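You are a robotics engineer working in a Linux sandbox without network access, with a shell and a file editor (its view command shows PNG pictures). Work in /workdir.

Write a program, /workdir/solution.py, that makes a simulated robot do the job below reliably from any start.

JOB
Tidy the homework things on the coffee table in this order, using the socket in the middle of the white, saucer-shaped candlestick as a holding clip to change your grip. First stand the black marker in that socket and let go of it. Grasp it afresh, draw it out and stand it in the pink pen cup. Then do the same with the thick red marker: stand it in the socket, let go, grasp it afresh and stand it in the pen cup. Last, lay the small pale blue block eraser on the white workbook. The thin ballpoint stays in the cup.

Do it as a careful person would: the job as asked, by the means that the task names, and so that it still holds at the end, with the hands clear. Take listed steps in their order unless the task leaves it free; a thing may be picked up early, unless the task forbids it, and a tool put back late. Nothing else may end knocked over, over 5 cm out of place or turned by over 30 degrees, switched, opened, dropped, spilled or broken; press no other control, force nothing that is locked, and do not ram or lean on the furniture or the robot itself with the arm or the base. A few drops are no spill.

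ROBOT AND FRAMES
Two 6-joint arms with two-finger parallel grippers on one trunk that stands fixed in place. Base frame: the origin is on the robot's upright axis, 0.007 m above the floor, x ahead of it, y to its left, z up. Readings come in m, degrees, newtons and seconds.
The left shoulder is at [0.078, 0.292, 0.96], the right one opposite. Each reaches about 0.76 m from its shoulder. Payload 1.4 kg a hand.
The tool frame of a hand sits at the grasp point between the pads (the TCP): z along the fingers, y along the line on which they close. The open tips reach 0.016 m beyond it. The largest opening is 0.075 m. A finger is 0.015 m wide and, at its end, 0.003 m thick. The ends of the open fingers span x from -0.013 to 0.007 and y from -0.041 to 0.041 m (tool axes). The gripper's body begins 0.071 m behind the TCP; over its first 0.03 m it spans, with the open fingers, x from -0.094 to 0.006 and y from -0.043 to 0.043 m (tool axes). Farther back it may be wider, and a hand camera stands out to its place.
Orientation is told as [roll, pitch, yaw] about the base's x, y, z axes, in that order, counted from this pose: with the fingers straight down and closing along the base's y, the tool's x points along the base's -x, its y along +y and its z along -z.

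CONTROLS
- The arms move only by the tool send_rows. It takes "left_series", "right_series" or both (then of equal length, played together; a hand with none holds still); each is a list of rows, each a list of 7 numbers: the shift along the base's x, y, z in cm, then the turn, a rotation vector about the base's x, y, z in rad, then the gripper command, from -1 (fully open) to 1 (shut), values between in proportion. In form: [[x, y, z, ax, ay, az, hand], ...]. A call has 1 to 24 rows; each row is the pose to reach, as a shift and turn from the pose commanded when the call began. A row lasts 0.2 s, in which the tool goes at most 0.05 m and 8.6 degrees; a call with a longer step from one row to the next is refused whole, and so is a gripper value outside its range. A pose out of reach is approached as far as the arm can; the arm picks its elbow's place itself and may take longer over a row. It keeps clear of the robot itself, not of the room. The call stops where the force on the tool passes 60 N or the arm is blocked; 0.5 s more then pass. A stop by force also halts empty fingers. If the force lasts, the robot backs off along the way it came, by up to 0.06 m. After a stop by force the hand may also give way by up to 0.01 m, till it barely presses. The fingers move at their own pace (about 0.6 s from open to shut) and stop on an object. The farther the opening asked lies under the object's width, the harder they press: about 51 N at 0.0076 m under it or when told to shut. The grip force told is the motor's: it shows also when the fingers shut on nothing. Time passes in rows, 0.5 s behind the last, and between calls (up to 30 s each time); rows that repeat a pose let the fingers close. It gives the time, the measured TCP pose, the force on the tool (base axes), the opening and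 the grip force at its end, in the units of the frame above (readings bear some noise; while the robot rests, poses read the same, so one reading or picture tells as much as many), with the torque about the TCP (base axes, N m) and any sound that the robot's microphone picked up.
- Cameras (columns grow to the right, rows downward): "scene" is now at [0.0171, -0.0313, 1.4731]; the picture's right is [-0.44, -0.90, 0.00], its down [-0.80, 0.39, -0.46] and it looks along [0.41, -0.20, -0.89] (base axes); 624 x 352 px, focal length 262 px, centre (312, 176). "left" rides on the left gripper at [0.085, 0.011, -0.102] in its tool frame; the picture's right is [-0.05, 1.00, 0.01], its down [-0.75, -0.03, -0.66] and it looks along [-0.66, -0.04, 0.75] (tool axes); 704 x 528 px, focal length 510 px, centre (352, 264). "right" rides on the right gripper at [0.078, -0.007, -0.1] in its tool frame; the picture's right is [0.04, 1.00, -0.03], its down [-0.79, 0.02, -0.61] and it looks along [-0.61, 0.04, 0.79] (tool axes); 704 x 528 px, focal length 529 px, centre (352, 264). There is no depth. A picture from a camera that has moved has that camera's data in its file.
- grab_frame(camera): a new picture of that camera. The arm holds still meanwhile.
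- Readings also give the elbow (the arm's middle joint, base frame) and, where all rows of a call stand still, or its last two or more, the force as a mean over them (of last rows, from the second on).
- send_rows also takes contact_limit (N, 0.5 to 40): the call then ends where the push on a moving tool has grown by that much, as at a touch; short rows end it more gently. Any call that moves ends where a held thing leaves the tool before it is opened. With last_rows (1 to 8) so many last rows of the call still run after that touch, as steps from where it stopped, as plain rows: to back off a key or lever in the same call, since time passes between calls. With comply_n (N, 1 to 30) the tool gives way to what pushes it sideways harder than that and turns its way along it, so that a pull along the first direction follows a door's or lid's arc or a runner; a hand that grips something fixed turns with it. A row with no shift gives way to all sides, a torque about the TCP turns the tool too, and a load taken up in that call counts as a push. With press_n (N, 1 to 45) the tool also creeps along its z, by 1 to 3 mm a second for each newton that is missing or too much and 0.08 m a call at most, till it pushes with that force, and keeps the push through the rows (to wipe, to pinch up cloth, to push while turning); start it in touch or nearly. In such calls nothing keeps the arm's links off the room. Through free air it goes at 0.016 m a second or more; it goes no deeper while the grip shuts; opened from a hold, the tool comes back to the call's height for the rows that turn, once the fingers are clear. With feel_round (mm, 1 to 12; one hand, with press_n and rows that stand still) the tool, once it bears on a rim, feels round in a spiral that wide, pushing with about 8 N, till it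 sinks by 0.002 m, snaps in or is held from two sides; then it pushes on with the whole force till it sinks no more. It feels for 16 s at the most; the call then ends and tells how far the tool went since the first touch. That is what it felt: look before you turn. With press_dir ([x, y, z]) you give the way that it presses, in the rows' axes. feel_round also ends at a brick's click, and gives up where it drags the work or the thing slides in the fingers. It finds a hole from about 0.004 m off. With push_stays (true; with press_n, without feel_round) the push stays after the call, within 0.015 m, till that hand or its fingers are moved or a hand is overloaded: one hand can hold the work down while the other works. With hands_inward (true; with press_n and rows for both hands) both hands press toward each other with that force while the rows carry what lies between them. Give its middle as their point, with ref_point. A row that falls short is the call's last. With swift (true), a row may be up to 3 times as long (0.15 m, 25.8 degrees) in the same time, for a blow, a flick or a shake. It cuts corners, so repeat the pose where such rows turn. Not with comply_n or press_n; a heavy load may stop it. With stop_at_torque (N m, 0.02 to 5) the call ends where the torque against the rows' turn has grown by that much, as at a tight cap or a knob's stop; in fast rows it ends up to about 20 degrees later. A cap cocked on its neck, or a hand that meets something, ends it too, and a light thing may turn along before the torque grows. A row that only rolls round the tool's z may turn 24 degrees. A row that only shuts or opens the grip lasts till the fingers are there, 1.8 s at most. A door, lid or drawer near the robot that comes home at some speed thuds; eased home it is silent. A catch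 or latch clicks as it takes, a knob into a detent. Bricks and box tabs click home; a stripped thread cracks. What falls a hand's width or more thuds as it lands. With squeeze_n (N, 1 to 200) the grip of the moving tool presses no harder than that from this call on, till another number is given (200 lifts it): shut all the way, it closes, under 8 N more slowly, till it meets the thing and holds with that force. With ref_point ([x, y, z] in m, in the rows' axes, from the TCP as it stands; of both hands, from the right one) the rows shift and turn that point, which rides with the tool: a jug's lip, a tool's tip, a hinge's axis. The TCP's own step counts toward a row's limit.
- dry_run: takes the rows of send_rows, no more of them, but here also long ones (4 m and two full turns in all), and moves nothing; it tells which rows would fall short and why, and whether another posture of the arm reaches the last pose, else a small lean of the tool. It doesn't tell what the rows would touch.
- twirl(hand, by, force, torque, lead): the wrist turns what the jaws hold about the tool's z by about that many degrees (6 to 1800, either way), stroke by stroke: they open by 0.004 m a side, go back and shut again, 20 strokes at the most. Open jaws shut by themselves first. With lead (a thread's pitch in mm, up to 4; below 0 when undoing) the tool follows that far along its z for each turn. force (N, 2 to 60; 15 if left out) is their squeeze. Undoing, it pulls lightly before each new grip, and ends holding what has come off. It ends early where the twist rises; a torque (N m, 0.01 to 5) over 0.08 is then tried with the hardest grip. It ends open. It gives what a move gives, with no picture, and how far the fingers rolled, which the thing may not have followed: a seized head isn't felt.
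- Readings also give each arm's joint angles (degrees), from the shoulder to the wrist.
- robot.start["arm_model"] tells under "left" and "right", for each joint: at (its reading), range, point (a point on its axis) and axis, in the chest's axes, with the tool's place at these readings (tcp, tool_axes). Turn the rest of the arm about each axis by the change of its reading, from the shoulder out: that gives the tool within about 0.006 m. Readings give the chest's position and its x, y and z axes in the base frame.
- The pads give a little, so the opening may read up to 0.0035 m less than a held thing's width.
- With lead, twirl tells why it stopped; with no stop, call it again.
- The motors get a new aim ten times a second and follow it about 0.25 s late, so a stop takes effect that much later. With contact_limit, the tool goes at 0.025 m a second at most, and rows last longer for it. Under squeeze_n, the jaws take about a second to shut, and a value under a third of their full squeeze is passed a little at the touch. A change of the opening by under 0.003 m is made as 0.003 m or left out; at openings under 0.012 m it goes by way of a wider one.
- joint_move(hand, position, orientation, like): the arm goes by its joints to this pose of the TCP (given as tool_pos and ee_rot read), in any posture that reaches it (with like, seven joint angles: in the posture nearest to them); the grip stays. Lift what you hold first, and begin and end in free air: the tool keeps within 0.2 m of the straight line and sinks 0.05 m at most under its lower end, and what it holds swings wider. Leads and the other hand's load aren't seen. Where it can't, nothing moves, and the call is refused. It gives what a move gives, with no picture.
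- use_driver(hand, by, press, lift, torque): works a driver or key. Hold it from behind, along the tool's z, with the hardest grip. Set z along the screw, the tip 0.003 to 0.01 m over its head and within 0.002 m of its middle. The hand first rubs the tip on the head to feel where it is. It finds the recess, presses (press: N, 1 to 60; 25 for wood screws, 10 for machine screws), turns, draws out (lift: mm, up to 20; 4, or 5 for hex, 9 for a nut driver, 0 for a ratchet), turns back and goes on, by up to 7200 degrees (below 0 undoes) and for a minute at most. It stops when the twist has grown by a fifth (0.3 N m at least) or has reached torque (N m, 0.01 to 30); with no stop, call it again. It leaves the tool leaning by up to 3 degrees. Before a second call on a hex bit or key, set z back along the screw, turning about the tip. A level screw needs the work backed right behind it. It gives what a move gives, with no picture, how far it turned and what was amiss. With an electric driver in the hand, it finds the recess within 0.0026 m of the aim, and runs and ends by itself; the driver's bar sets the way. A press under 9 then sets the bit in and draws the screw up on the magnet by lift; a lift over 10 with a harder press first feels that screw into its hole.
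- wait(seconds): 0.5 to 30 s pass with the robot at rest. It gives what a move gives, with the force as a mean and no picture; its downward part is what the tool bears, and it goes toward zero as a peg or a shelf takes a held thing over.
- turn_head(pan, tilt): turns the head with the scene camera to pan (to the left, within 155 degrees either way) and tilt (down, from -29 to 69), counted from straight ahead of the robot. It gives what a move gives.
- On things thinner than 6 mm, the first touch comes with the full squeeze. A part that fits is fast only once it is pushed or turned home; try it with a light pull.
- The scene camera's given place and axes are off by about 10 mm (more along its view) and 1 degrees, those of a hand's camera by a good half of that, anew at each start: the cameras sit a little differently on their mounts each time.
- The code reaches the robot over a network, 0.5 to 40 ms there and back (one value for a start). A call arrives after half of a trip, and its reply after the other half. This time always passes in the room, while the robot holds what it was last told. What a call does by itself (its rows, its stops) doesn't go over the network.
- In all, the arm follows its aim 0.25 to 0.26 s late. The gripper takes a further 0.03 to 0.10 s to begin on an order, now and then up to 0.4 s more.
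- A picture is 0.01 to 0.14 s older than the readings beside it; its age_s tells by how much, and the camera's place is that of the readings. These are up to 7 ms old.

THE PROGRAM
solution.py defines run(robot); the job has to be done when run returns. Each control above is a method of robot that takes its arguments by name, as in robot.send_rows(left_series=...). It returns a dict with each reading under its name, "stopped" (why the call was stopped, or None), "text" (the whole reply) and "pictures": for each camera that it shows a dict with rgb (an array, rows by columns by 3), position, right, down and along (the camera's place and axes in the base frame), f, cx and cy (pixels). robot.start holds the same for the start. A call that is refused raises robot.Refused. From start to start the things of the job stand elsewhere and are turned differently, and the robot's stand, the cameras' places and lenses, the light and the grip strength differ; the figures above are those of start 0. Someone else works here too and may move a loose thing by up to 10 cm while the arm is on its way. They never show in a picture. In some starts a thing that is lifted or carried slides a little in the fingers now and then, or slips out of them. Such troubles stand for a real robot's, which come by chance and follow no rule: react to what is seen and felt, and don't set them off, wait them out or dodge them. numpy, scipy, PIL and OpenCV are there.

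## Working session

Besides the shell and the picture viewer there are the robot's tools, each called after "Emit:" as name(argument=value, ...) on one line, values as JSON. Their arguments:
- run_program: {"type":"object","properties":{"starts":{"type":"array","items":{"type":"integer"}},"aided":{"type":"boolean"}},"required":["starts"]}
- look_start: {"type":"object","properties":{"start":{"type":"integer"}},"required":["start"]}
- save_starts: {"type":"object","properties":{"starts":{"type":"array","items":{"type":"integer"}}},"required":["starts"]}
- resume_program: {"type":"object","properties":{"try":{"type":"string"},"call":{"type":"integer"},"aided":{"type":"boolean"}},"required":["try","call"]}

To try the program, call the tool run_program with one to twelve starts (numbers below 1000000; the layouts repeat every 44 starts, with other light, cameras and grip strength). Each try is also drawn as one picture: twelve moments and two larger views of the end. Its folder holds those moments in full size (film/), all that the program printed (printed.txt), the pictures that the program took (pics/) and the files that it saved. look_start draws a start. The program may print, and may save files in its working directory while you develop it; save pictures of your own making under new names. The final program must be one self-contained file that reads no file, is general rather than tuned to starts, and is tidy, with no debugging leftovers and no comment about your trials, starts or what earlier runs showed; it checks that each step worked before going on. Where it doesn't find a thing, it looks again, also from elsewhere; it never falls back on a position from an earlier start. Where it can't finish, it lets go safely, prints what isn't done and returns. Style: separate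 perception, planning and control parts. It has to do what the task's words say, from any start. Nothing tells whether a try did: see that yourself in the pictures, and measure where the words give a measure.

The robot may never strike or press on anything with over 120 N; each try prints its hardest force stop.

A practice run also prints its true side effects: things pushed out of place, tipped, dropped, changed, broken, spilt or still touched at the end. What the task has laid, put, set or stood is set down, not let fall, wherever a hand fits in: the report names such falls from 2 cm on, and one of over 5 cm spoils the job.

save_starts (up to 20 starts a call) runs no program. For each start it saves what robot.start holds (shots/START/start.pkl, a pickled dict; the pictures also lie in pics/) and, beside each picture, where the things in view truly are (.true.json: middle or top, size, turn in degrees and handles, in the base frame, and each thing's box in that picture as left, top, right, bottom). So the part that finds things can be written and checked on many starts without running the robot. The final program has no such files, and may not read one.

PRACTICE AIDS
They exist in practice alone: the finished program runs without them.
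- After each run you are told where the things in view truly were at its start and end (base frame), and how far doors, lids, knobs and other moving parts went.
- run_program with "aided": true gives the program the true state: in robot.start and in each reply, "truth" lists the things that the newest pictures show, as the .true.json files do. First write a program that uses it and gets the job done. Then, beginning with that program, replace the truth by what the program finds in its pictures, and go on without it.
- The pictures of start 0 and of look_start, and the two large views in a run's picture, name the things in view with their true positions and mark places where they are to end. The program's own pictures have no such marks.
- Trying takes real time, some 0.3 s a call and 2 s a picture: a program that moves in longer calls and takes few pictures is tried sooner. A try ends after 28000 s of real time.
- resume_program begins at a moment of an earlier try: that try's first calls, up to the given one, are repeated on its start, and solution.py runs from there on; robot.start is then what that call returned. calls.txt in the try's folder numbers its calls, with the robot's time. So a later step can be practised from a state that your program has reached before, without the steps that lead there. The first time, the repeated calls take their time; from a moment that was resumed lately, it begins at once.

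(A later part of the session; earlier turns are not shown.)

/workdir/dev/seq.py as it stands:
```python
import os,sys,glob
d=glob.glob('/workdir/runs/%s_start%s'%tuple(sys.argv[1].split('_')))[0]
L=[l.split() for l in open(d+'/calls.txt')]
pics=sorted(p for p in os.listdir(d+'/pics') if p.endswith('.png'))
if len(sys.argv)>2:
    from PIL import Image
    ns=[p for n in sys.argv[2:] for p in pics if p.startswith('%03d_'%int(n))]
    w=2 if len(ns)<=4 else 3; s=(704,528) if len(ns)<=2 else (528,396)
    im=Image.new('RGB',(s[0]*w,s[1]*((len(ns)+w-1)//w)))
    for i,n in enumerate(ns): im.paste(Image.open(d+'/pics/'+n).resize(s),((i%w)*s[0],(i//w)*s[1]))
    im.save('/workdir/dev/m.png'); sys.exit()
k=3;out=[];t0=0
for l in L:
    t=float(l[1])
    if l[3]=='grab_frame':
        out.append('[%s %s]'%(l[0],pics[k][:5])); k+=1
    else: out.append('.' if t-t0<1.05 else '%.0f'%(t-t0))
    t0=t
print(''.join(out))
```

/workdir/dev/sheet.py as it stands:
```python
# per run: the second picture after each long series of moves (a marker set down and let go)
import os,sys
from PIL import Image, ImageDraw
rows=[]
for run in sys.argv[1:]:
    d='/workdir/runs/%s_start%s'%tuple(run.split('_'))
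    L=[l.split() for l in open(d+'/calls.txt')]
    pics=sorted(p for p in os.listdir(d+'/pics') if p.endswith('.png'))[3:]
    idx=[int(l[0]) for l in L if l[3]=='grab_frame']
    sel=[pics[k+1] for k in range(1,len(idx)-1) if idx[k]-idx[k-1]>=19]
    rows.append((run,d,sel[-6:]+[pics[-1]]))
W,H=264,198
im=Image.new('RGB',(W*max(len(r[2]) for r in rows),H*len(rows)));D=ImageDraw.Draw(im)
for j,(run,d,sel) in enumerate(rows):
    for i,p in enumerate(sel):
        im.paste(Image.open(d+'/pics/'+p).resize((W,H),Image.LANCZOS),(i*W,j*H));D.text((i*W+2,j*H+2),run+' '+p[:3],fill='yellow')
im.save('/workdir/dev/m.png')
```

View /workdir/dev/m.png

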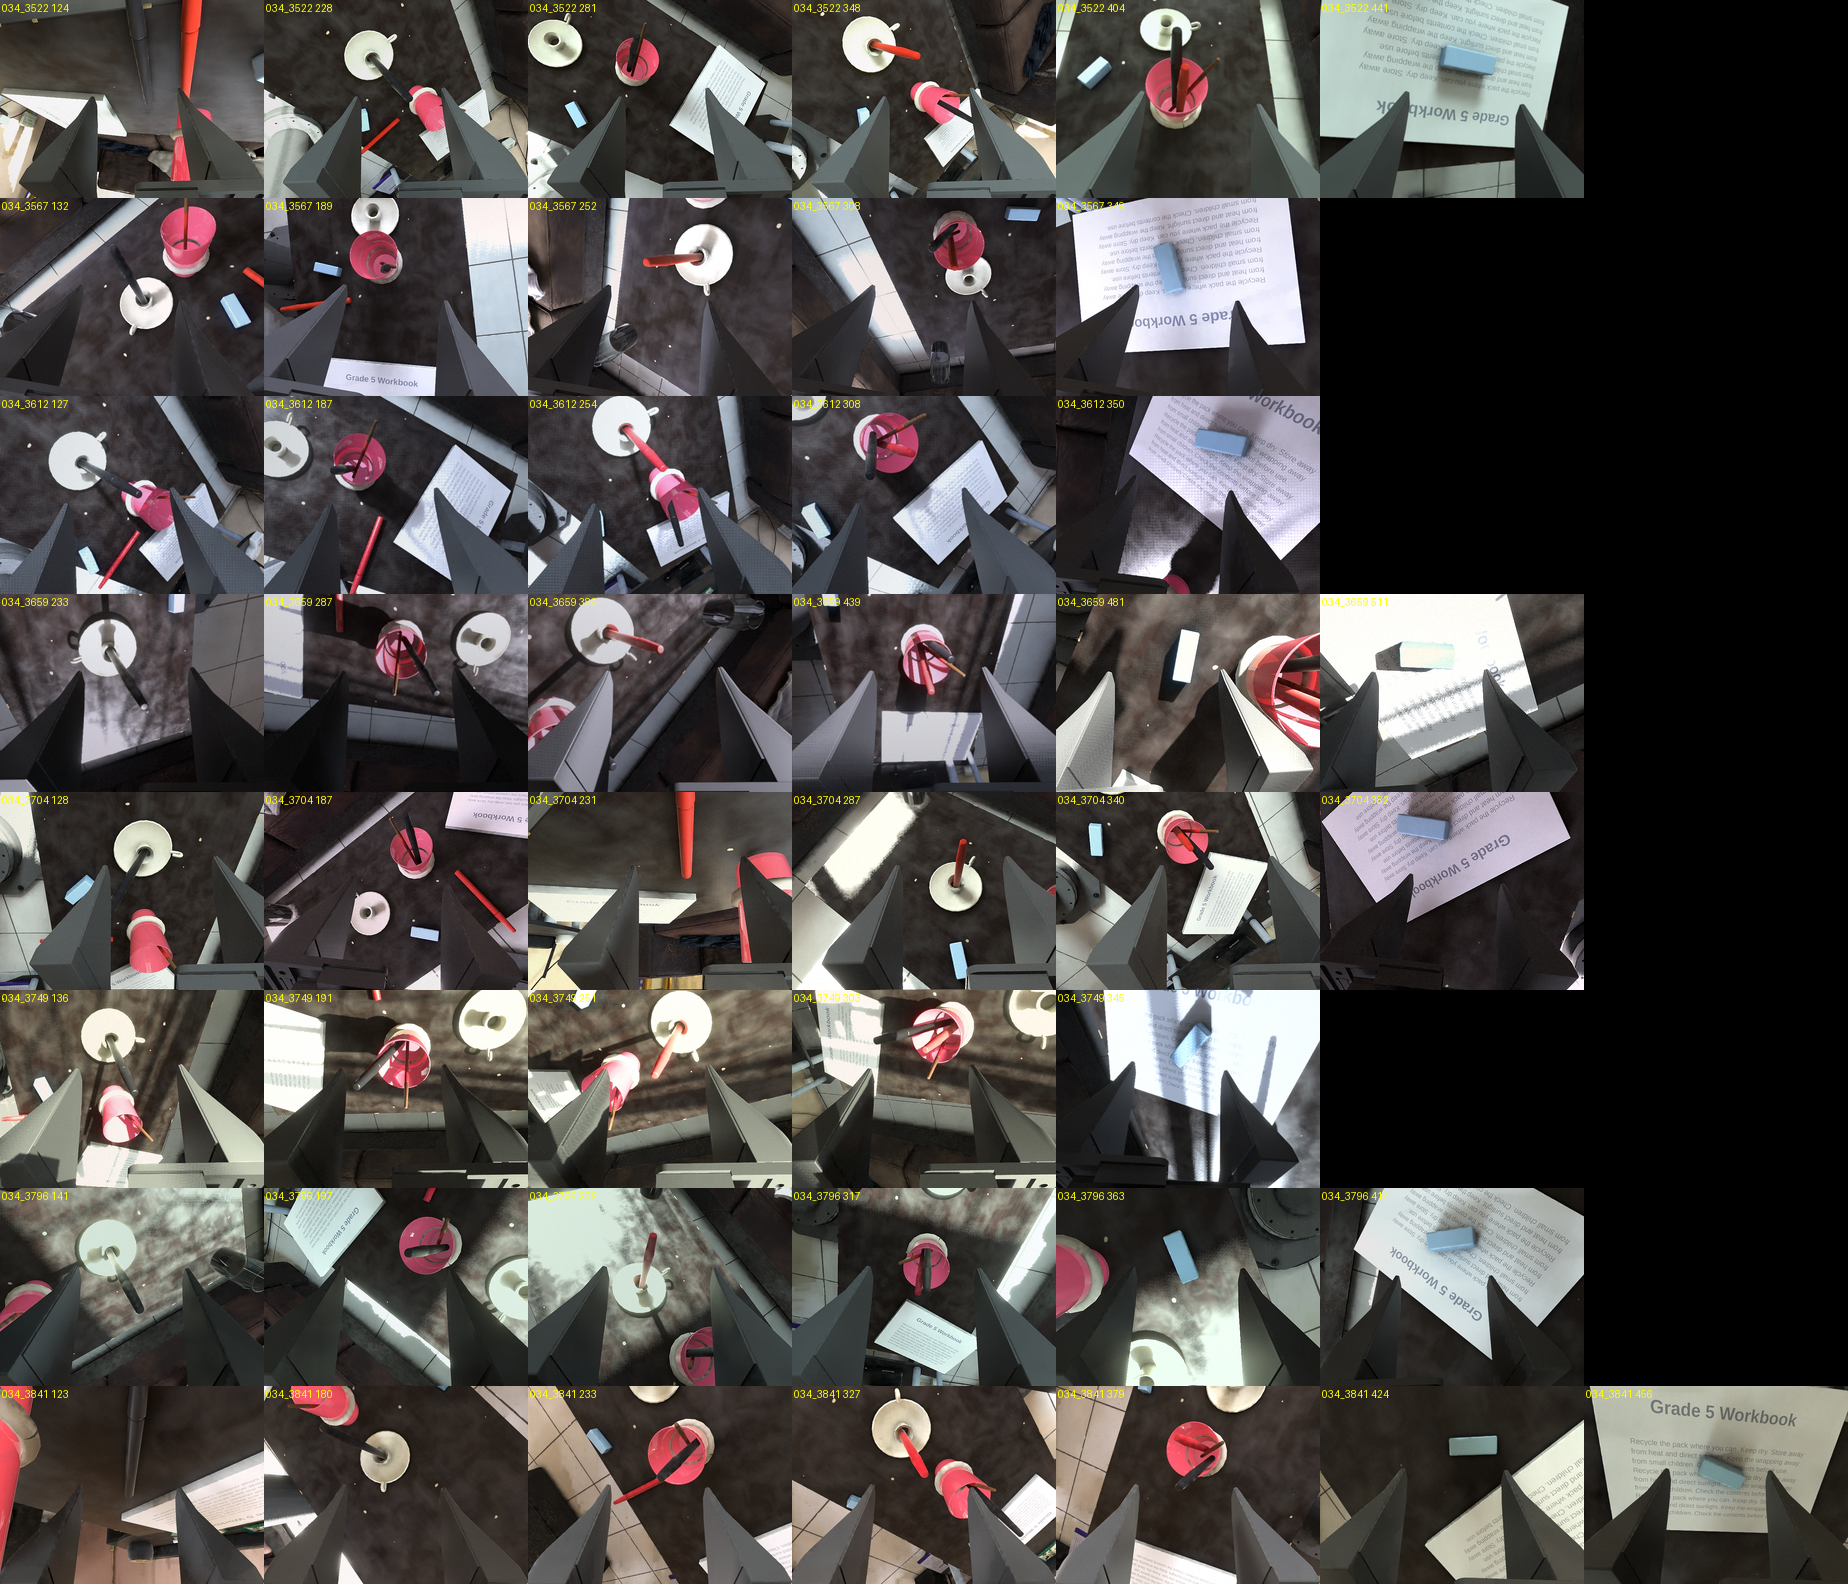

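Emit:
run_program(starts=[3886,3933,3978,4023,4068,4114,4159,4204])

```text
start 3886: the program ran to its end; ended at 591 s after 345 calls; force stops 0; side effects: none; picture: runs/035_start3886/film.png
truly, at the start (base frame, m): marker middle [0.373, -0.021, 0.446], turned -96.0 degrees; white candlestick top [0.54, 0.192, 0.444], turned -6.0 degrees; marker middle [0.363, 0.002, 0.446], turned -96.0 degrees; eraser middle [0.418, 0.163, 0.451], turned -81.0 degrees; workbook middle [0.601, -0.212, 0.445], turned 94.0 degrees; ballpoint pen middle [0.529, 0.003, 0.525], turned 128.0 degrees; enamel candlestick middle [0.552, 0.191, 0.456], turned -6.0 degrees; pen cup middle [0.544, 0.016, 0.501], turned 129.0 degrees; coffee table middle [0.533, 0.052, 0.223], turned -98.0 degrees; glass middle [0.737, 0.407, 0.503], turned -96.0 degrees
truly, at the end (base frame, m): marker middle [0.517, 0.002, 0.55], turned 28.0 degrees; white candlestick top [0.54, 0.192, 0.444], turned -6.0 degrees; pen cup top [0.544, 0.016, 0.442], turned 129.0 degrees; marker middle [0.542, 0.022, 0.535], turned -147.0 degrees; eraser middle [0.607, -0.211, 0.465], turned -77.0 degrees; workbook middle [0.601, -0.212, 0.445], turned 94.0 degrees
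Trying again: the eraser is not seen where it was.

start 3933: the program ran to its end; ended at 665 s after 383 calls; force stops 0; side effects: none; picture: runs/035_start3933/film.png
truly, at the start (base frame, m): marker middle [0.271, -0.114, 0.433], turned -94.0 degrees; white candlestick top [0.427, 0.103, 0.43], turned -4.0 degrees; marker middle [0.266, -0.138, 0.433], turned -94.0 degrees; eraser middle [0.29, -0.009, 0.438], turned -13.0 degrees; workbook middle [0.465, -0.359, 0.432], turned 18.0 degrees; ballpoint pen middle [0.419, -0.027, 0.512], turned 71.0 degrees; pen cup middle [0.438, -0.032, 0.488], turned 72.0 degrees; enamel candlestick middle [0.44, 0.102, 0.443], turned -4.0 degrees; coffee table middle [0.426, -0.037, 0.214], turned -95.0 degrees; glass middle [0.612, 0.318, 0.49], turned -94.0 degrees
truly, at the end (base frame, m): marker middle [0.462, -0.032, 0.531], turned 178.0 degrees; white candlestick top [0.426, 0.102, 0.43], turned -4.0 degrees; pen cup top [0.438, -0.032, 0.429], turned 72.0 degrees; marker middle [0.429, -0.043, 0.522], turned -160.0 degrees; eraser middle [0.468, -0.359, 0.452], turned -51.0 degrees; workbook middle [0.465, -0.359, 0.432], turned 18.0 degrees

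start 3978: the program ran to its end; ended at 499 s after 295 calls; force stops 0; side effects: none; picture: runs/035_start3978/film.png
truly, at the start (base frame, m): marker middle [0.397, -0.055, 0.437], turned -90.0 degrees; white candlestick top [0.544, 0.175, 0.435], turned 0.0 degrees; marker middle [0.385, -0.032, 0.437], turned -90.0 degrees; eraser middle [0.347, 0.036, 0.442], turned -177.0 degrees; workbook middle [0.657, -0.333, 0.437], turned -85.0 degrees; ballpoint pen middle [0.565, -0.002, 0.516], turned -128.0 degrees; pen cup middle [0.549, 0.01, 0.492], turned -127.0 degrees; enamel candlestick middle [0.556, 0.175, 0.447], turned 0.0 degrees; coffee table middle [0.551, 0.035, 0.211], turned -92.0 degrees
truly, at the end (base frame, m): marker middle [0.526, 0.0, 0.536], turned 87.0 degrees; white candlestick top [0.546, 0.174, 0.435], turned 0.0 degrees; marker middle [0.534, 0.021, 0.521], turned 7.0 degrees; eraser middle [0.613, -0.338, 0.456], turned 106.0 degrees; workbook middle [0.657, -0.333, 0.437], turned -85.0 degrees

start 4023: the program ran to its end; ended at 641 s after 350 calls; force stops 0; side effects: none; picture: runs/035_start4023/film.png
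truly, at the start (base frame, m): marker middle [0.284, 0.011, 0.451], turned -89.0 degrees; white candlestick top [0.434, 0.292, 0.449], turned 1.0 degrees; marker middle [0.278, 0.08, 0.451], turned -89.0 degrees; eraser middle [0.268, 0.136, 0.456], turned -25.0 degrees; workbook middle [0.406, -0.169, 0.451], turned -159.0 degrees; enamel candlestick middle [0.446, 0.292, 0.461], turned 1.0 degrees; ballpoint pen middle [0.477, 0.133, 0.531], turned -90.0 degrees; pen cup middle [0.457, 0.132, 0.507], turned -89.0 degrees; glass middle [0.607, 0.539, 0.509], turned -89.0 degrees; coffee table middle [0.445, 0.152, 0.223], turned -91.0 degrees
truly, at the end (base frame, m): marker middle [0.485, 0.125, 0.553], turned 51.0 degrees; white candlestick top [0.435, 0.292, 0.449], turned 1.0 degrees; marker middle [0.455, 0.144, 0.54], turned -173.0 degrees; eraser middle [0.395, -0.151, 0.47], turned 11.0 degrees; workbook middle [0.406, -0.169, 0.451], turned -159.0 degrees; glass middle [0.607, 0.539, 0.509], turned -89.0 degrees
Trying again: the red marker is not seen where it was.

start 4068: the program ran to its end; ended at 571 s after 333 calls; force stops 0; side effects: none; picture: runs/035_start4068/film.png
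truly, at the start (base frame, m): marker middle [0.386, -0.045, 0.45], turned -89.0 degrees; white candlestick top [0.536, 0.235, 0.448], turned 1.0 degrees; marker middle [0.38, 0.023, 0.45], turned -89.0 degrees; eraser middle [0.456, 0.136, 0.457], turned 123.0 degrees; workbook middle [0.576, -0.208, 0.45], turned -165.0 degrees; ballpoint pen middle [0.563, 0.077, 0.53], turned -2.0 degrees; enamel candlestick middle [0.549, 0.235, 0.46], turned 1.0 degrees; pen cup middle [0.564, 0.057, 0.506], turned -1.0 degrees; coffee table middle [0.547, 0.095, 0.222], turned -91.0 degrees; glass middle [0.71, 0.482, 0.508], turned -89.0 degrees
truly, at the end (base frame, m): marker middle [0.547, 0.08, 0.553], turned 73.0 degrees; white candlestick top [0.539, 0.235, 0.448], turned 1.0 degrees; marker middle [0.574, 0.055, 0.539], turned 7.0 degrees; eraser middle [0.58, -0.208, 0.471], turned -56.0 degrees; workbook middle [0.576, -0.208, 0.45], turned -165.0 degrees; round speaker pairing button middle [0.186, -0.83, 0.478], slid to -0.0 (shut 0.0, open 0.002)
truly, parts that move: round speaker pairing button slides from 0 (shut) to 2 (open) mm: -0 at the start, -0 to -0 on the way, -0 at the end

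start 4114: the program ran to its end; ended at 620 s after 344 calls; force stops 0; side effects: none; picture: runs/035_start4114/film.png
truly, at the start (base frame, m): marker middle [0.368, 0.014, 0.431], turned -86.0 degrees; white candlestick top [0.494, 0.254, 0.428], turned 4.0 degrees; marker middle [0.355, 0.035, 0.431], turned -86.0 degrees; eraser middle [0.371, 0.205, 0.436], turned -180.0 degrees; workbook middle [0.554, -0.227, 0.43], turned 33.0 degrees; enamel candlestick middle [0.507, 0.255, 0.44], turned 4.0 degrees; ballpoint pen middle [0.522, 0.095, 0.51], turned 81.0 degrees; pen cup middle [0.542, 0.093, 0.486], turned 82.0 degrees; coffee table middle [0.513, 0.115, 0.207], turned -87.0 degrees; glass middle [0.649, 0.501, 0.488], turned -86.0 degrees
truly, at the end (base frame, m): marker middle [0.525, 0.068, 0.534], turned -123.0 degrees; white candlestick top [0.494, 0.253, 0.428], turned 4.0 degrees; marker middle [0.543, 0.104, 0.52], turned 87.0 degrees; eraser middle [0.559, -0.225, 0.45], turned -77.0 degrees; workbook middle [0.556, -0.227, 0.43], turned 33.0 degrees; round speaker pairing button middle [0.335, -0.82, 0.469], slid to -0.0 (shut 0.0, open 0.002)
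truly, parts that move: round speaker pairing button slides from 0 (shut) to 2 (open) mm: -0 at the start, -0 to -0 on the way, -0 at the end

start 4159: the program ran to its end; ended at 476 s after 282 calls; force stops 0; side effects: none; picture: runs/035_start4159/film.png
truly, at the start (base frame, m): marker middle [0.309, -0.259, 0.435], turned -90.0 degrees; white candlestick top [0.453, -0.03, 0.433], turned 0.0 degrees; marker middle [0.296, -0.237, 0.435], turned -90.0 degrees; eraser middle [0.354, -0.069, 0.441], turned -26.0 degrees; workbook middle [0.431, -0.453, 0.434], turned -173.0 degrees; ballpoint pen middle [0.482, -0.208, 0.514], turned 145.0 degrees; pen cup middle [0.492, -0.191, 0.49], turned 146.0 degrees; enamel candlestick middle [0.465, -0.03, 0.445], turned 0.0 degrees; coffee table middle [0.461, -0.17, 0.211], turned -92.0 degrees
truly, at the end (base frame, m): marker middle [0.482, -0.186, 0.539], turned 36.0 degrees; white candlestick top [0.461, -0.027, 0.433], turned 0.0 degrees; marker middle [0.5, -0.199, 0.524], turned 37.0 degrees; eraser middle [0.433, -0.454, 0.455], turned -84.0 degrees; workbook middle [0.431, -0.453, 0.434], turned -173.0 degrees

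start 4204: the program ran to its end; ended at 645 s after 365 calls; force stops 0; side effects: none; picture: runs/035_start4204/film.png
truly, at the start (base frame, m): marker middle [0.397, -0.081, 0.444], turned -89.0 degrees; white candlestick top [0.547, 0.2, 0.442], turned 1.0 degrees; marker middle [0.391, -0.012, 0.444], turned -89.0 degrees; eraser middle [0.371, 0.138, 0.45], turned 81.0 degrees; workbook middle [0.588, -0.27, 0.443], turned -172.0 degrees; ballpoint pen middle [0.587, 0.064, 0.523], turned -34.0 degrees; pen cup middle [0.576, 0.047, 0.499], turned -33.0 degrees; enamel candlestick middle [0.56, 0.2, 0.454], turned 1.0 degrees; coffee table middle [0.558, 0.06, 0.215], turned -91.0 degrees
truly, at the end (base frame, m): marker middle [0.569, 0.051, 0.548], turned -71.0 degrees; white candlestick top [0.547, 0.2, 0.442], turned 1.0 degrees; pen cup top [0.577, 0.047, 0.44], turned -33.0 degrees; marker middle [0.566, 0.07, 0.532], turned -29.0 degrees; eraser middle [0.59, -0.271, 0.464], turned 77.0 degrees; workbook middle [0.588, -0.27, 0.443], turned -172.0 degrees
Trying again: the fingers did not shut on the eraser.
```

```bash
cd /workdir/dev && python3 sheet.py 035_3886 035_3933 035_3978 035_4023 035_4068 035_4114 035_4159 035_4204; python3 seq.py 035_4204 | tail -c 260
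```

```text
.12223[264 301_l]3[266 303_l]6[268 305_l]10.5[272 310_r]55[275 313_l]663[279 318_r]2111..21125[291 330_r]626[295 335_l]6[297 337_l]21111...312311........1216252[327 369_r]4[329 371_r]62[332 374_r]21111...3124[345 388_s]21........22261[361 404_r]3[363 406_r]52
```

View /workdir/dev/m.png

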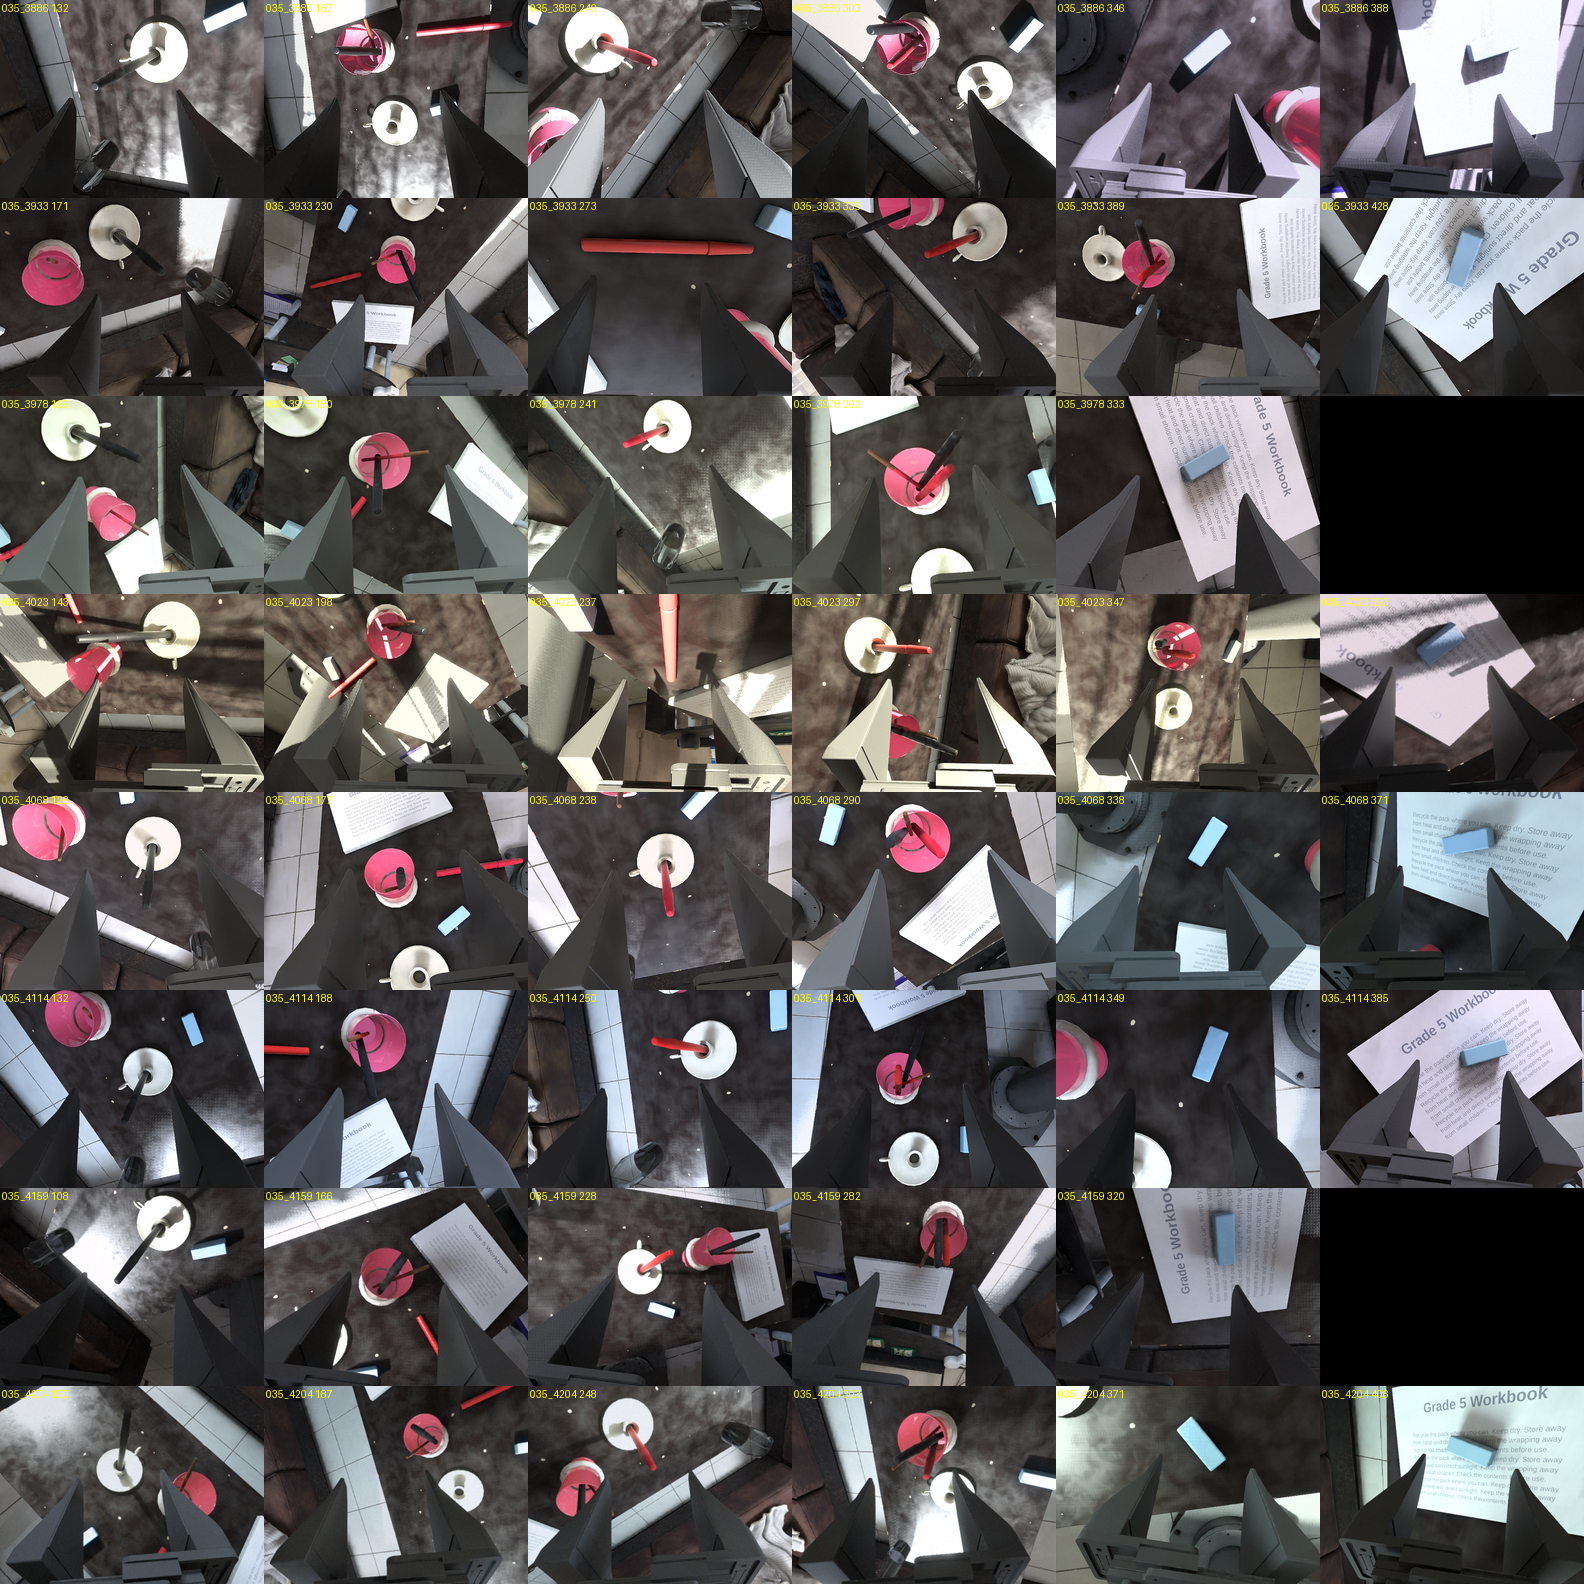

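```bash
cd /workdir/dev && python3 seq.py 035_4204 313 318 335 337
```

```text
(no output)
```

View /workdir/dev/m.png

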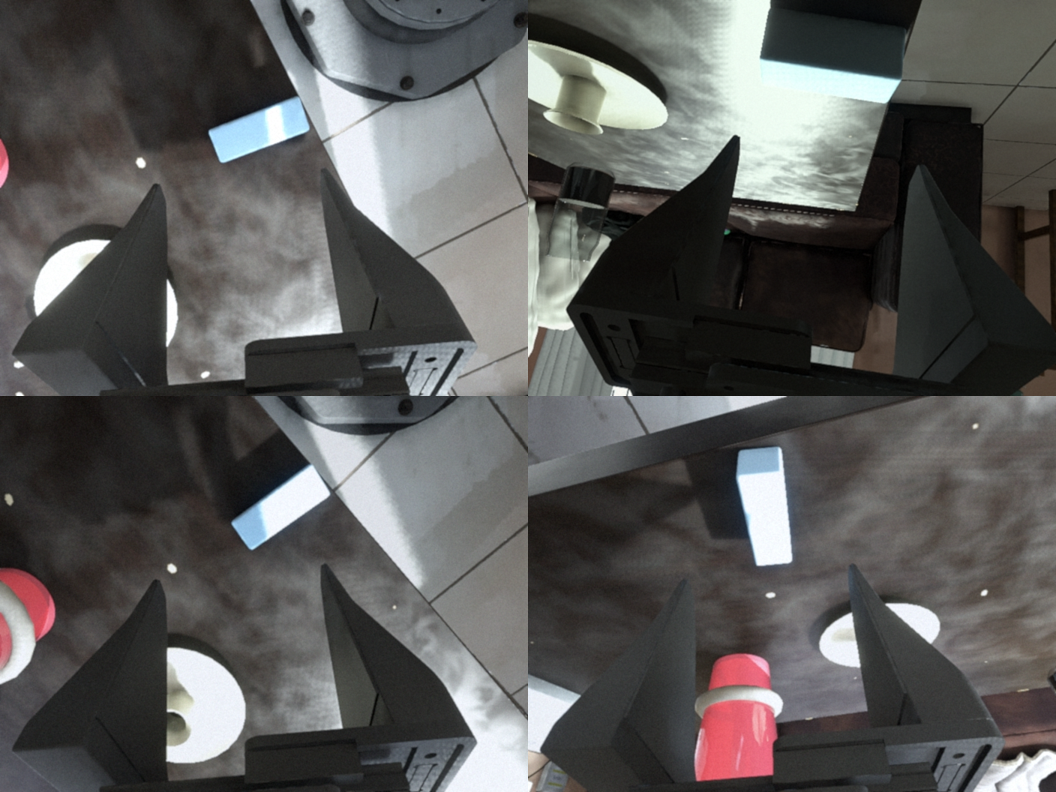

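Emit:
run_program(starts=[4249,4295,4340,4385,4430,4476,4521,4566])

```text
start 4249: the program ran to its end; ended at 563 s after 320 calls; force stops 0; side effects: none; picture: runs/036_start4249/film.png
truly, at the start (base frame, m): marker middle [0.321, -0.018, 0.445], turned -90.0 degrees; white candlestick top [0.467, 0.212, 0.443], turned 0.0 degrees; marker middle [0.309, 0.004, 0.445], turned -90.0 degrees; eraser middle [0.337, 0.158, 0.451], turned 106.0 degrees; workbook middle [0.495, -0.254, 0.445], turned -97.0 degrees; ballpoint pen middle [0.507, 0.053, 0.524], turned -91.0 degrees; enamel candlestick middle [0.48, 0.212, 0.455], turned 0.0 degrees; pen cup middle [0.487, 0.052, 0.5], turned -90.0 degrees; coffee table middle [0.475, 0.072, 0.22], turned -92.0 degrees; glass middle [0.643, 0.45, 0.503], turned -90.0 degrees
truly, at the end (base frame, m): marker middle [0.504, 0.074, 0.547], turned -177.0 degrees; white candlestick top [0.467, 0.212, 0.443], turned 0.0 degrees; marker middle [0.489, 0.04, 0.534], turned 2.0 degrees; eraser middle [0.495, -0.253, 0.465], turned 52.0 degrees; workbook middle [0.495, -0.254, 0.445], turned -97.0 degrees
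Trying again: the eraser is not seen where it was.

start 4295: the program ran to its end; ended at 697 s after 374 calls; force stops 0; side effects: none; picture: runs/036_start4295/film.png
truly, at the start (base frame, m): marker middle [0.267, -0.175, 0.448], turned -92.0 degrees; white candlestick top [0.431, 0.1, 0.446], turned -2.0 degrees; marker middle [0.264, -0.105, 0.448], turned -92.0 degrees; eraser middle [0.285, 0.03, 0.455], turned 145.0 degrees; workbook middle [0.41, -0.352, 0.448], turned -159.0 degrees; ballpoint pen middle [0.468, -0.092, 0.527], turned -132.0 degrees; pen cup middle [0.452, -0.08, 0.503], turned -131.0 degrees; enamel candlestick middle [0.443, 0.1, 0.458], turned -2.0 degrees; coffee table middle [0.435, -0.04, 0.216], turned -93.0 degrees; glass middle [0.617, 0.345, 0.506], turned -92.0 degrees
truly, at the end (base frame, m): marker middle [0.447, -0.093, 0.552], turned -172.0 degrees; white candlestick top [0.431, 0.1, 0.446], turned -1.0 degrees; marker middle [0.455, -0.071, 0.537], turned 155.0 degrees; eraser middle [0.41, -0.353, 0.469], turned 91.0 degrees; workbook middle [0.41, -0.352, 0.448], turned -159.0 degrees
Trying again: the eraser is not seen where it was.

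start 4340: the program ran to its end; ended at 527 s after 311 calls; force stops 0; side effects: none; picture: runs/036_start4340/film.png
truly, at the start (base frame, m): marker middle [0.385, -0.025, 0.443], turned -90.0 degrees; white candlestick top [0.531, 0.202, 0.441], turned 0.0 degrees; marker middle [0.373, -0.003, 0.443], turned -90.0 degrees; eraser middle [0.351, 0.045, 0.449], turned 18.0 degrees; workbook middle [0.56, -0.25, 0.443], turned -171.0 degrees; ballpoint pen middle [0.565, 0.023, 0.523], turned -138.0 degrees; pen cup middle [0.551, 0.037, 0.499], turned -137.0 degrees; enamel candlestick middle [0.544, 0.202, 0.453], turned 0.0 degrees; coffee table middle [0.538, 0.062, 0.221], turned -92.0 degrees
truly, at the end (base frame, m): marker middle [0.543, 0.028, 0.548], turned -141.0 degrees; white candlestick top [0.531, 0.202, 0.441], turned 0.0 degrees; pen cup top [0.551, 0.037, 0.44], turned -137.0 degrees; marker middle [0.563, 0.043, 0.533], turned 159.0 degrees; eraser middle [0.56, -0.254, 0.463], turned -20.0 degrees; workbook middle [0.56, -0.25, 0.443], turned -171.0 degrees

start 4385: the program ran to its end; ended at 652 s after 369 calls; force stops 0; side effects: none; picture: runs/036_start4385/film.png
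truly, at the start (base frame, m): marker middle [0.277, -0.128, 0.452], turned -86.0 degrees; white candlestick top [0.415, 0.159, 0.45], turned 4.0 degrees; marker middle [0.268, -0.06, 0.452], turned -86.0 degrees; eraser middle [0.298, -0.005, 0.457], turned 172.0 degrees; workbook middle [0.433, -0.328, 0.452], turned 136.0 degrees; ballpoint pen middle [0.434, -0.021, 0.531], turned 73.0 degrees; pen cup middle [0.454, -0.026, 0.507], turned 74.0 degrees; enamel candlestick middle [0.427, 0.16, 0.462], turned 4.0 degrees; coffee table middle [0.432, 0.02, 0.222], turned -88.0 degrees; glass middle [0.577, 0.416, 0.51], turned -86.0 degrees
truly, at the end (base frame, m): marker middle [0.452, -0.015, 0.556], turned -147.0 degrees; white candlestick top [0.414, 0.159, 0.45], turned 4.0 degrees; pen cup top [0.454, -0.026, 0.449], turned 74.0 degrees; marker middle [0.453, -0.039, 0.541], turned 64.0 degrees; eraser middle [0.43, -0.328, 0.471], turned 125.0 degrees; workbook middle [0.433, -0.328, 0.452], turned 136.0 degrees; glass middle [0.577, 0.416, 0.51], turned -86.0 degrees

start 4430: the program ran to its end; ended at 811 s after 449 calls; force stops 0; side effects: none; picture: runs/036_start4430/film.png
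truly, at the start (base frame, m): marker middle [0.303, 0.041, 0.456], turned -95.0 degrees; white candlestick top [0.483, 0.306, 0.454], turned -5.0 degrees; marker middle [0.304, 0.11, 0.456], turned -95.0 degrees; eraser middle [0.322, 0.198, 0.461], turned -143.0 degrees; workbook middle [0.559, -0.122, 0.456], turned 90.0 degrees; enamel candlestick middle [0.496, 0.305, 0.466], turned -5.0 degrees; ballpoint pen middle [0.509, 0.144, 0.535], turned -96.0 degrees; pen cup middle [0.49, 0.145, 0.511], turned -95.0 degrees; coffee table middle [0.479, 0.166, 0.225], turned -96.0 degrees; glass middle [0.683, 0.539, 0.514], turned -95.0 degrees
truly, at the end (base frame, m): marker middle [0.472, 0.12, 0.56], turned 23.0 degrees; white candlestick top [0.502, 0.315, 0.454], turned -7.0 degrees; marker middle [0.509, 0.155, 0.543], turned 17.0 degrees; eraser middle [0.562, -0.121, 0.475], turned 119.0 degrees; workbook middle [0.559, -0.122, 0.456], turned 90.0 degrees
Trying again: the black marker is not to be found.
Trying again: the black marker is not to be found.
Trying again: the pen cup is not seen where it was.
Trying again: the candlestick is not seen where it was.
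Trying again: the candlestick is not seen where it was.
Trying again: the candlestick is not seen where it was.

start 4476: the program ran to its end; ended at 718 s after 411 calls; force stops 0; side effects: none; picture: runs/036_start4476/film.png
truly, at the start (base frame, m): marker middle [0.537, 0.084, 0.447], turned 94.0 degrees; white candlestick top [0.408, -0.157, 0.445], turned -176.0 degrees; pen cup top [0.356, -0.02, 0.444], turned -159.0 degrees; marker middle [0.551, 0.062, 0.447], turned 94.0 degrees; eraser middle [0.566, -0.078, 0.454], turned 132.0 degrees; workbook middle [0.354, 0.33, 0.447], turned -175.0 degrees; ballpoint pen middle [0.363, -0.038, 0.527], turned -160.0 degrees; pen cup middle [0.356, -0.02, 0.503], turned -159.0 degrees; enamel candlestick middle [0.395, -0.158, 0.457], turned -176.0 degrees; coffee table middle [0.39, -0.018, 0.221], turned 92.0 degrees; glass middle [0.249, -0.409, 0.505], turned 94.0 degrees
truly, at the end (base frame, m): marker middle [0.346, -0.025, 0.551], turned -112.0 degrees; white candlestick top [0.408, -0.157, 0.445], turned -176.0 degrees; pen cup top [0.356, -0.02, 0.444], turned -159.0 degrees; eraser middle [0.353, 0.329, 0.468], turned -165.0 degrees; workbook middle [0.354, 0.33, 0.447], turned -175.0 degrees; glass middle [0.249, -0.409, 0.505], turned 94.0 degrees

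start 4521: the program ran to its end; ended at 467 s after 291 calls; force stops 0; side effects: none; picture: runs/036_start4521/film.png
truly, at the start (base frame, m): marker middle [0.274, -0.345, 0.452], turned -131.0 degrees; white candlestick top [0.535, -0.265, 0.449], turned -41.0 degrees; marker middle [0.279, -0.32, 0.452], turned -131.0 degrees; eraser middle [0.358, -0.185, 0.456], turned -147.0 degrees; workbook middle [0.311, -0.667, 0.451], turned -125.0 degrees; ballpoint pen middle [0.45, -0.396, 0.531], turned 37.0 degrees; pen cup middle [0.463, -0.411, 0.507], turned 38.0 degrees; coffee table middle [0.45, -0.377, 0.226], turned -132.0 degrees; enamel candlestick middle [0.544, -0.273, 0.461], turned -41.0 degrees
truly, at the end (base frame, m): white candlestick top [0.54, -0.262, 0.449], turned -41.0 degrees; marker middle [0.452, -0.416, 0.541], turned -4.0 degrees; eraser middle [0.312, -0.668, 0.47], turned 145.0 degrees; workbook middle [0.311, -0.667, 0.451], turned -125.0 degrees; pen cup middle [0.463, -0.411, 0.507], turned 38.0 degrees

start 4566: the program ran to its end; ended at 664 s after 377 calls; force stops 0; side effects: none; picture: runs/036_start4566/film.png
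truly, at the start (base frame, m): marker middle [0.254, 0.019, 0.435], turned -97.0 degrees; white candlestick top [0.422, 0.228, 0.432], turned -7.0 degrees; marker middle [0.248, -0.004, 0.435], turned -97.0 degrees; eraser middle [0.318, 0.21, 0.44], turned 125.0 degrees; workbook middle [0.496, -0.219, 0.434], turned 70.0 degrees; ballpoint pen middle [0.443, 0.065, 0.514], turned -97.0 degrees; pen cup middle [0.423, 0.067, 0.49], turned -97.0 degrees; enamel candlestick middle [0.434, 0.227, 0.444], turned -7.0 degrees; coffee table middle [0.414, 0.088, 0.215], turned -98.0 degrees; glass middle [0.618, 0.436, 0.492], turned -97.0 degrees
truly, at the end (base frame, m): marker middle [0.424, 0.057, 0.539], turned 60.0 degrees; white candlestick top [0.421, 0.228, 0.432], turned -7.0 degrees; marker middle [0.421, 0.078, 0.524], turned -173.0 degrees; eraser middle [0.497, -0.216, 0.454], turned 21.0 degrees; workbook middle [0.496, -0.219, 0.434], turned 70.0 degrees
```

```bash
cd /workdir/dev && python3 sheet.py 036_4249 036_4295 036_4340 036_4385 036_4430 036_4476 036_4521 036_4566; python3 seq.py 036_4430
```

```text
35.1[5 006_s]4[7 008_l]63[10 012_l]4[12 015_l]5[14 017_l]63[17 021_l]3[19 024_l]6[21 027_l]3[23 029_l]2[25 032_l]3[27 034_l]6[29 037_l]4[31 039_l]4[33 042_l]6[35 045_l]6[37 048_l]8[39 051_l]11111...[48 061_l]31262[54 069_l]2[56 071_l]2[58 074_l]3[60 076_l]41[63 080_l]51[66 084_l]611......1.......2222[88 109_l]5[90 112_l]6[92 114_l]6[94 117_l]5[96 119_l]5[98 122_l]4[100 124_l]5[102 126_l]6[104 129_l]5[106 131_l]4[108 133_l]3[110 136_l]5[112 138_l]4[114 140_l]5[116 143_l]6[118 145_l]6[120 147_l]3[122 150_l]5[124 152_l]4[126 154_l]6.[129 158_l]4[131 160_l]4[133 162_l]5[135 164_l]5[137 167_l]72[140 170_l]6[142 172_l]5[144 175_l]3[146 177_l]4[148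 179_l]3[150 181_l]4[152 183_l]4[154 186_l]4[156 188_l]2[158 190_l]4[160 192_l]4[162 194_l]12113151124[174 208_l]252[178 212_l]3[180 214_l]3[182 216_l]5[184 219_l]5[186 221_l]211..................1224[212 248_l]3[214 250_l]6[216 253_l]71[219 256_l]21111.....[230 267_l]31262[236 274_l]2[238 276_l]3[240 278_l]3[242 280_l]31[245 284_l]51[248 287_l]6111.....1......2223[269 309_l]5[271 311_l]4[273 313_l]2[275 315_l]3[277 317_l]8.[280 321_l]3[282 323_l]3[284 325_l]5[286 327_l]3[288 329_l]2[290 331_l]6[292 333_l]2[294 335_l]5[296 338_l]4[298 340_l]4[300 342_l]2[302 344_l]3[304 346_l]7[306 348_l]2[308 350_l]5[310 352_l]3[312 355_l]3[314 357_l]3[316 359_l]4[318 361_l]6[320 363_l]22113141123[332 376_l]211..................12126.[360 405_l]3[362 407_l]6[364 409_l]4[366 411_l]8[368 413_l]21111...322211........1215[395 441_l]4[397 444_l]6352[402 449_r]4[404 451_r]3[406 453_r]54[409 456_r]3[411 458_r]3[413 461_r]7[415 463_r]21111...3126.[429 477_s]21........22151[445 493_r]3[447 495_r]5.
```

View /workdir/dev/m.png

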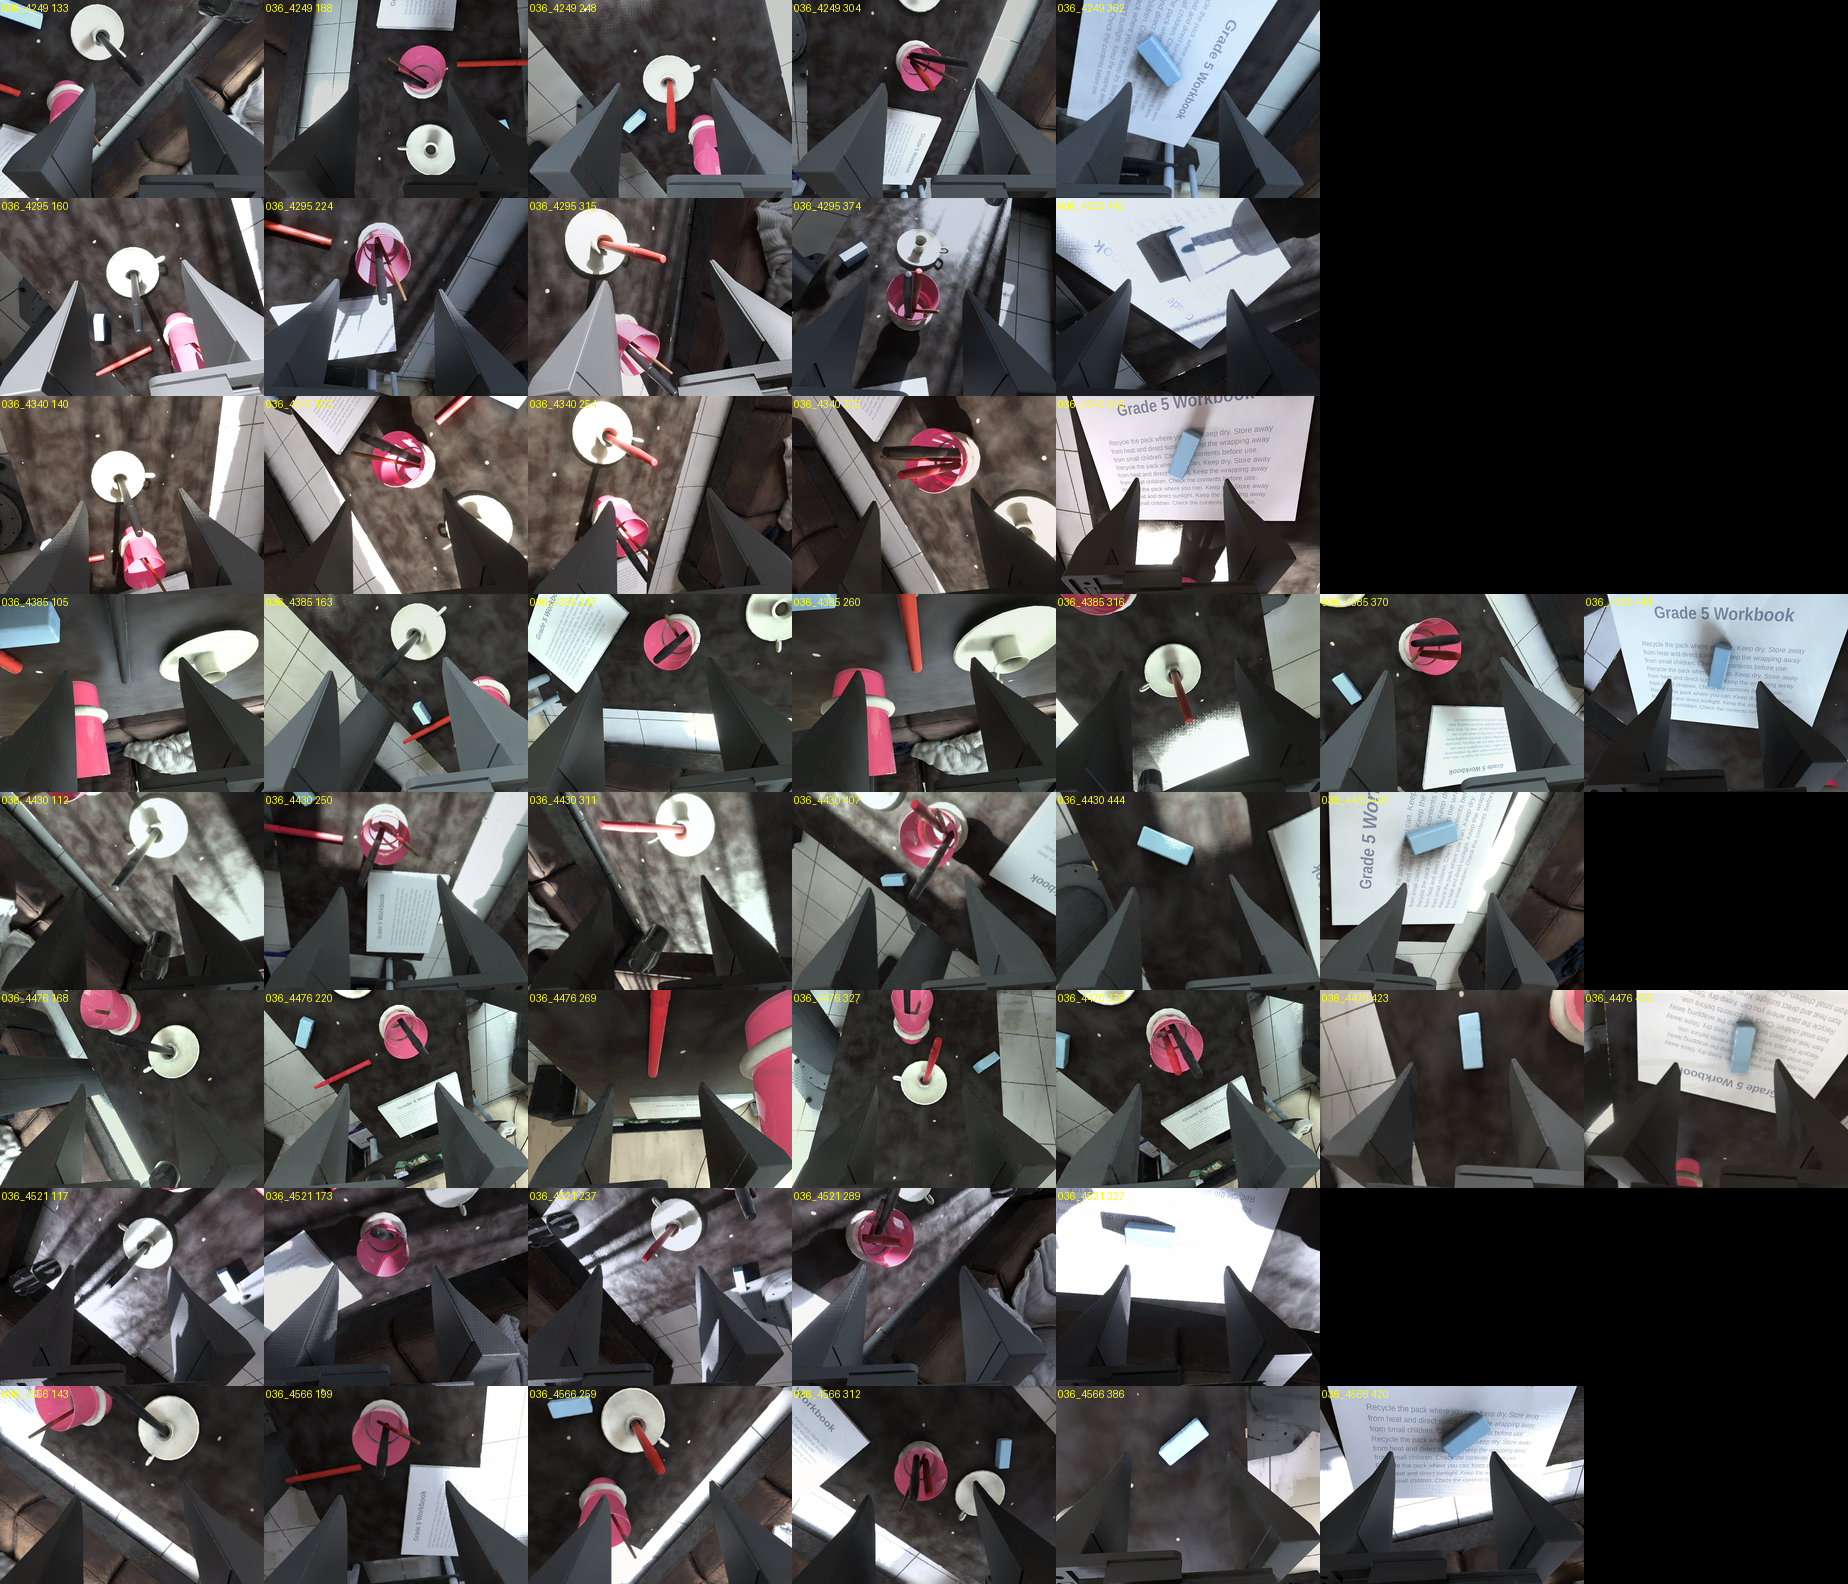

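```bash
cd /workdir/dev && python3 seq.py 036_4430 109 112 114 194 208 321 338 363 405
```

```text
(no output)
```

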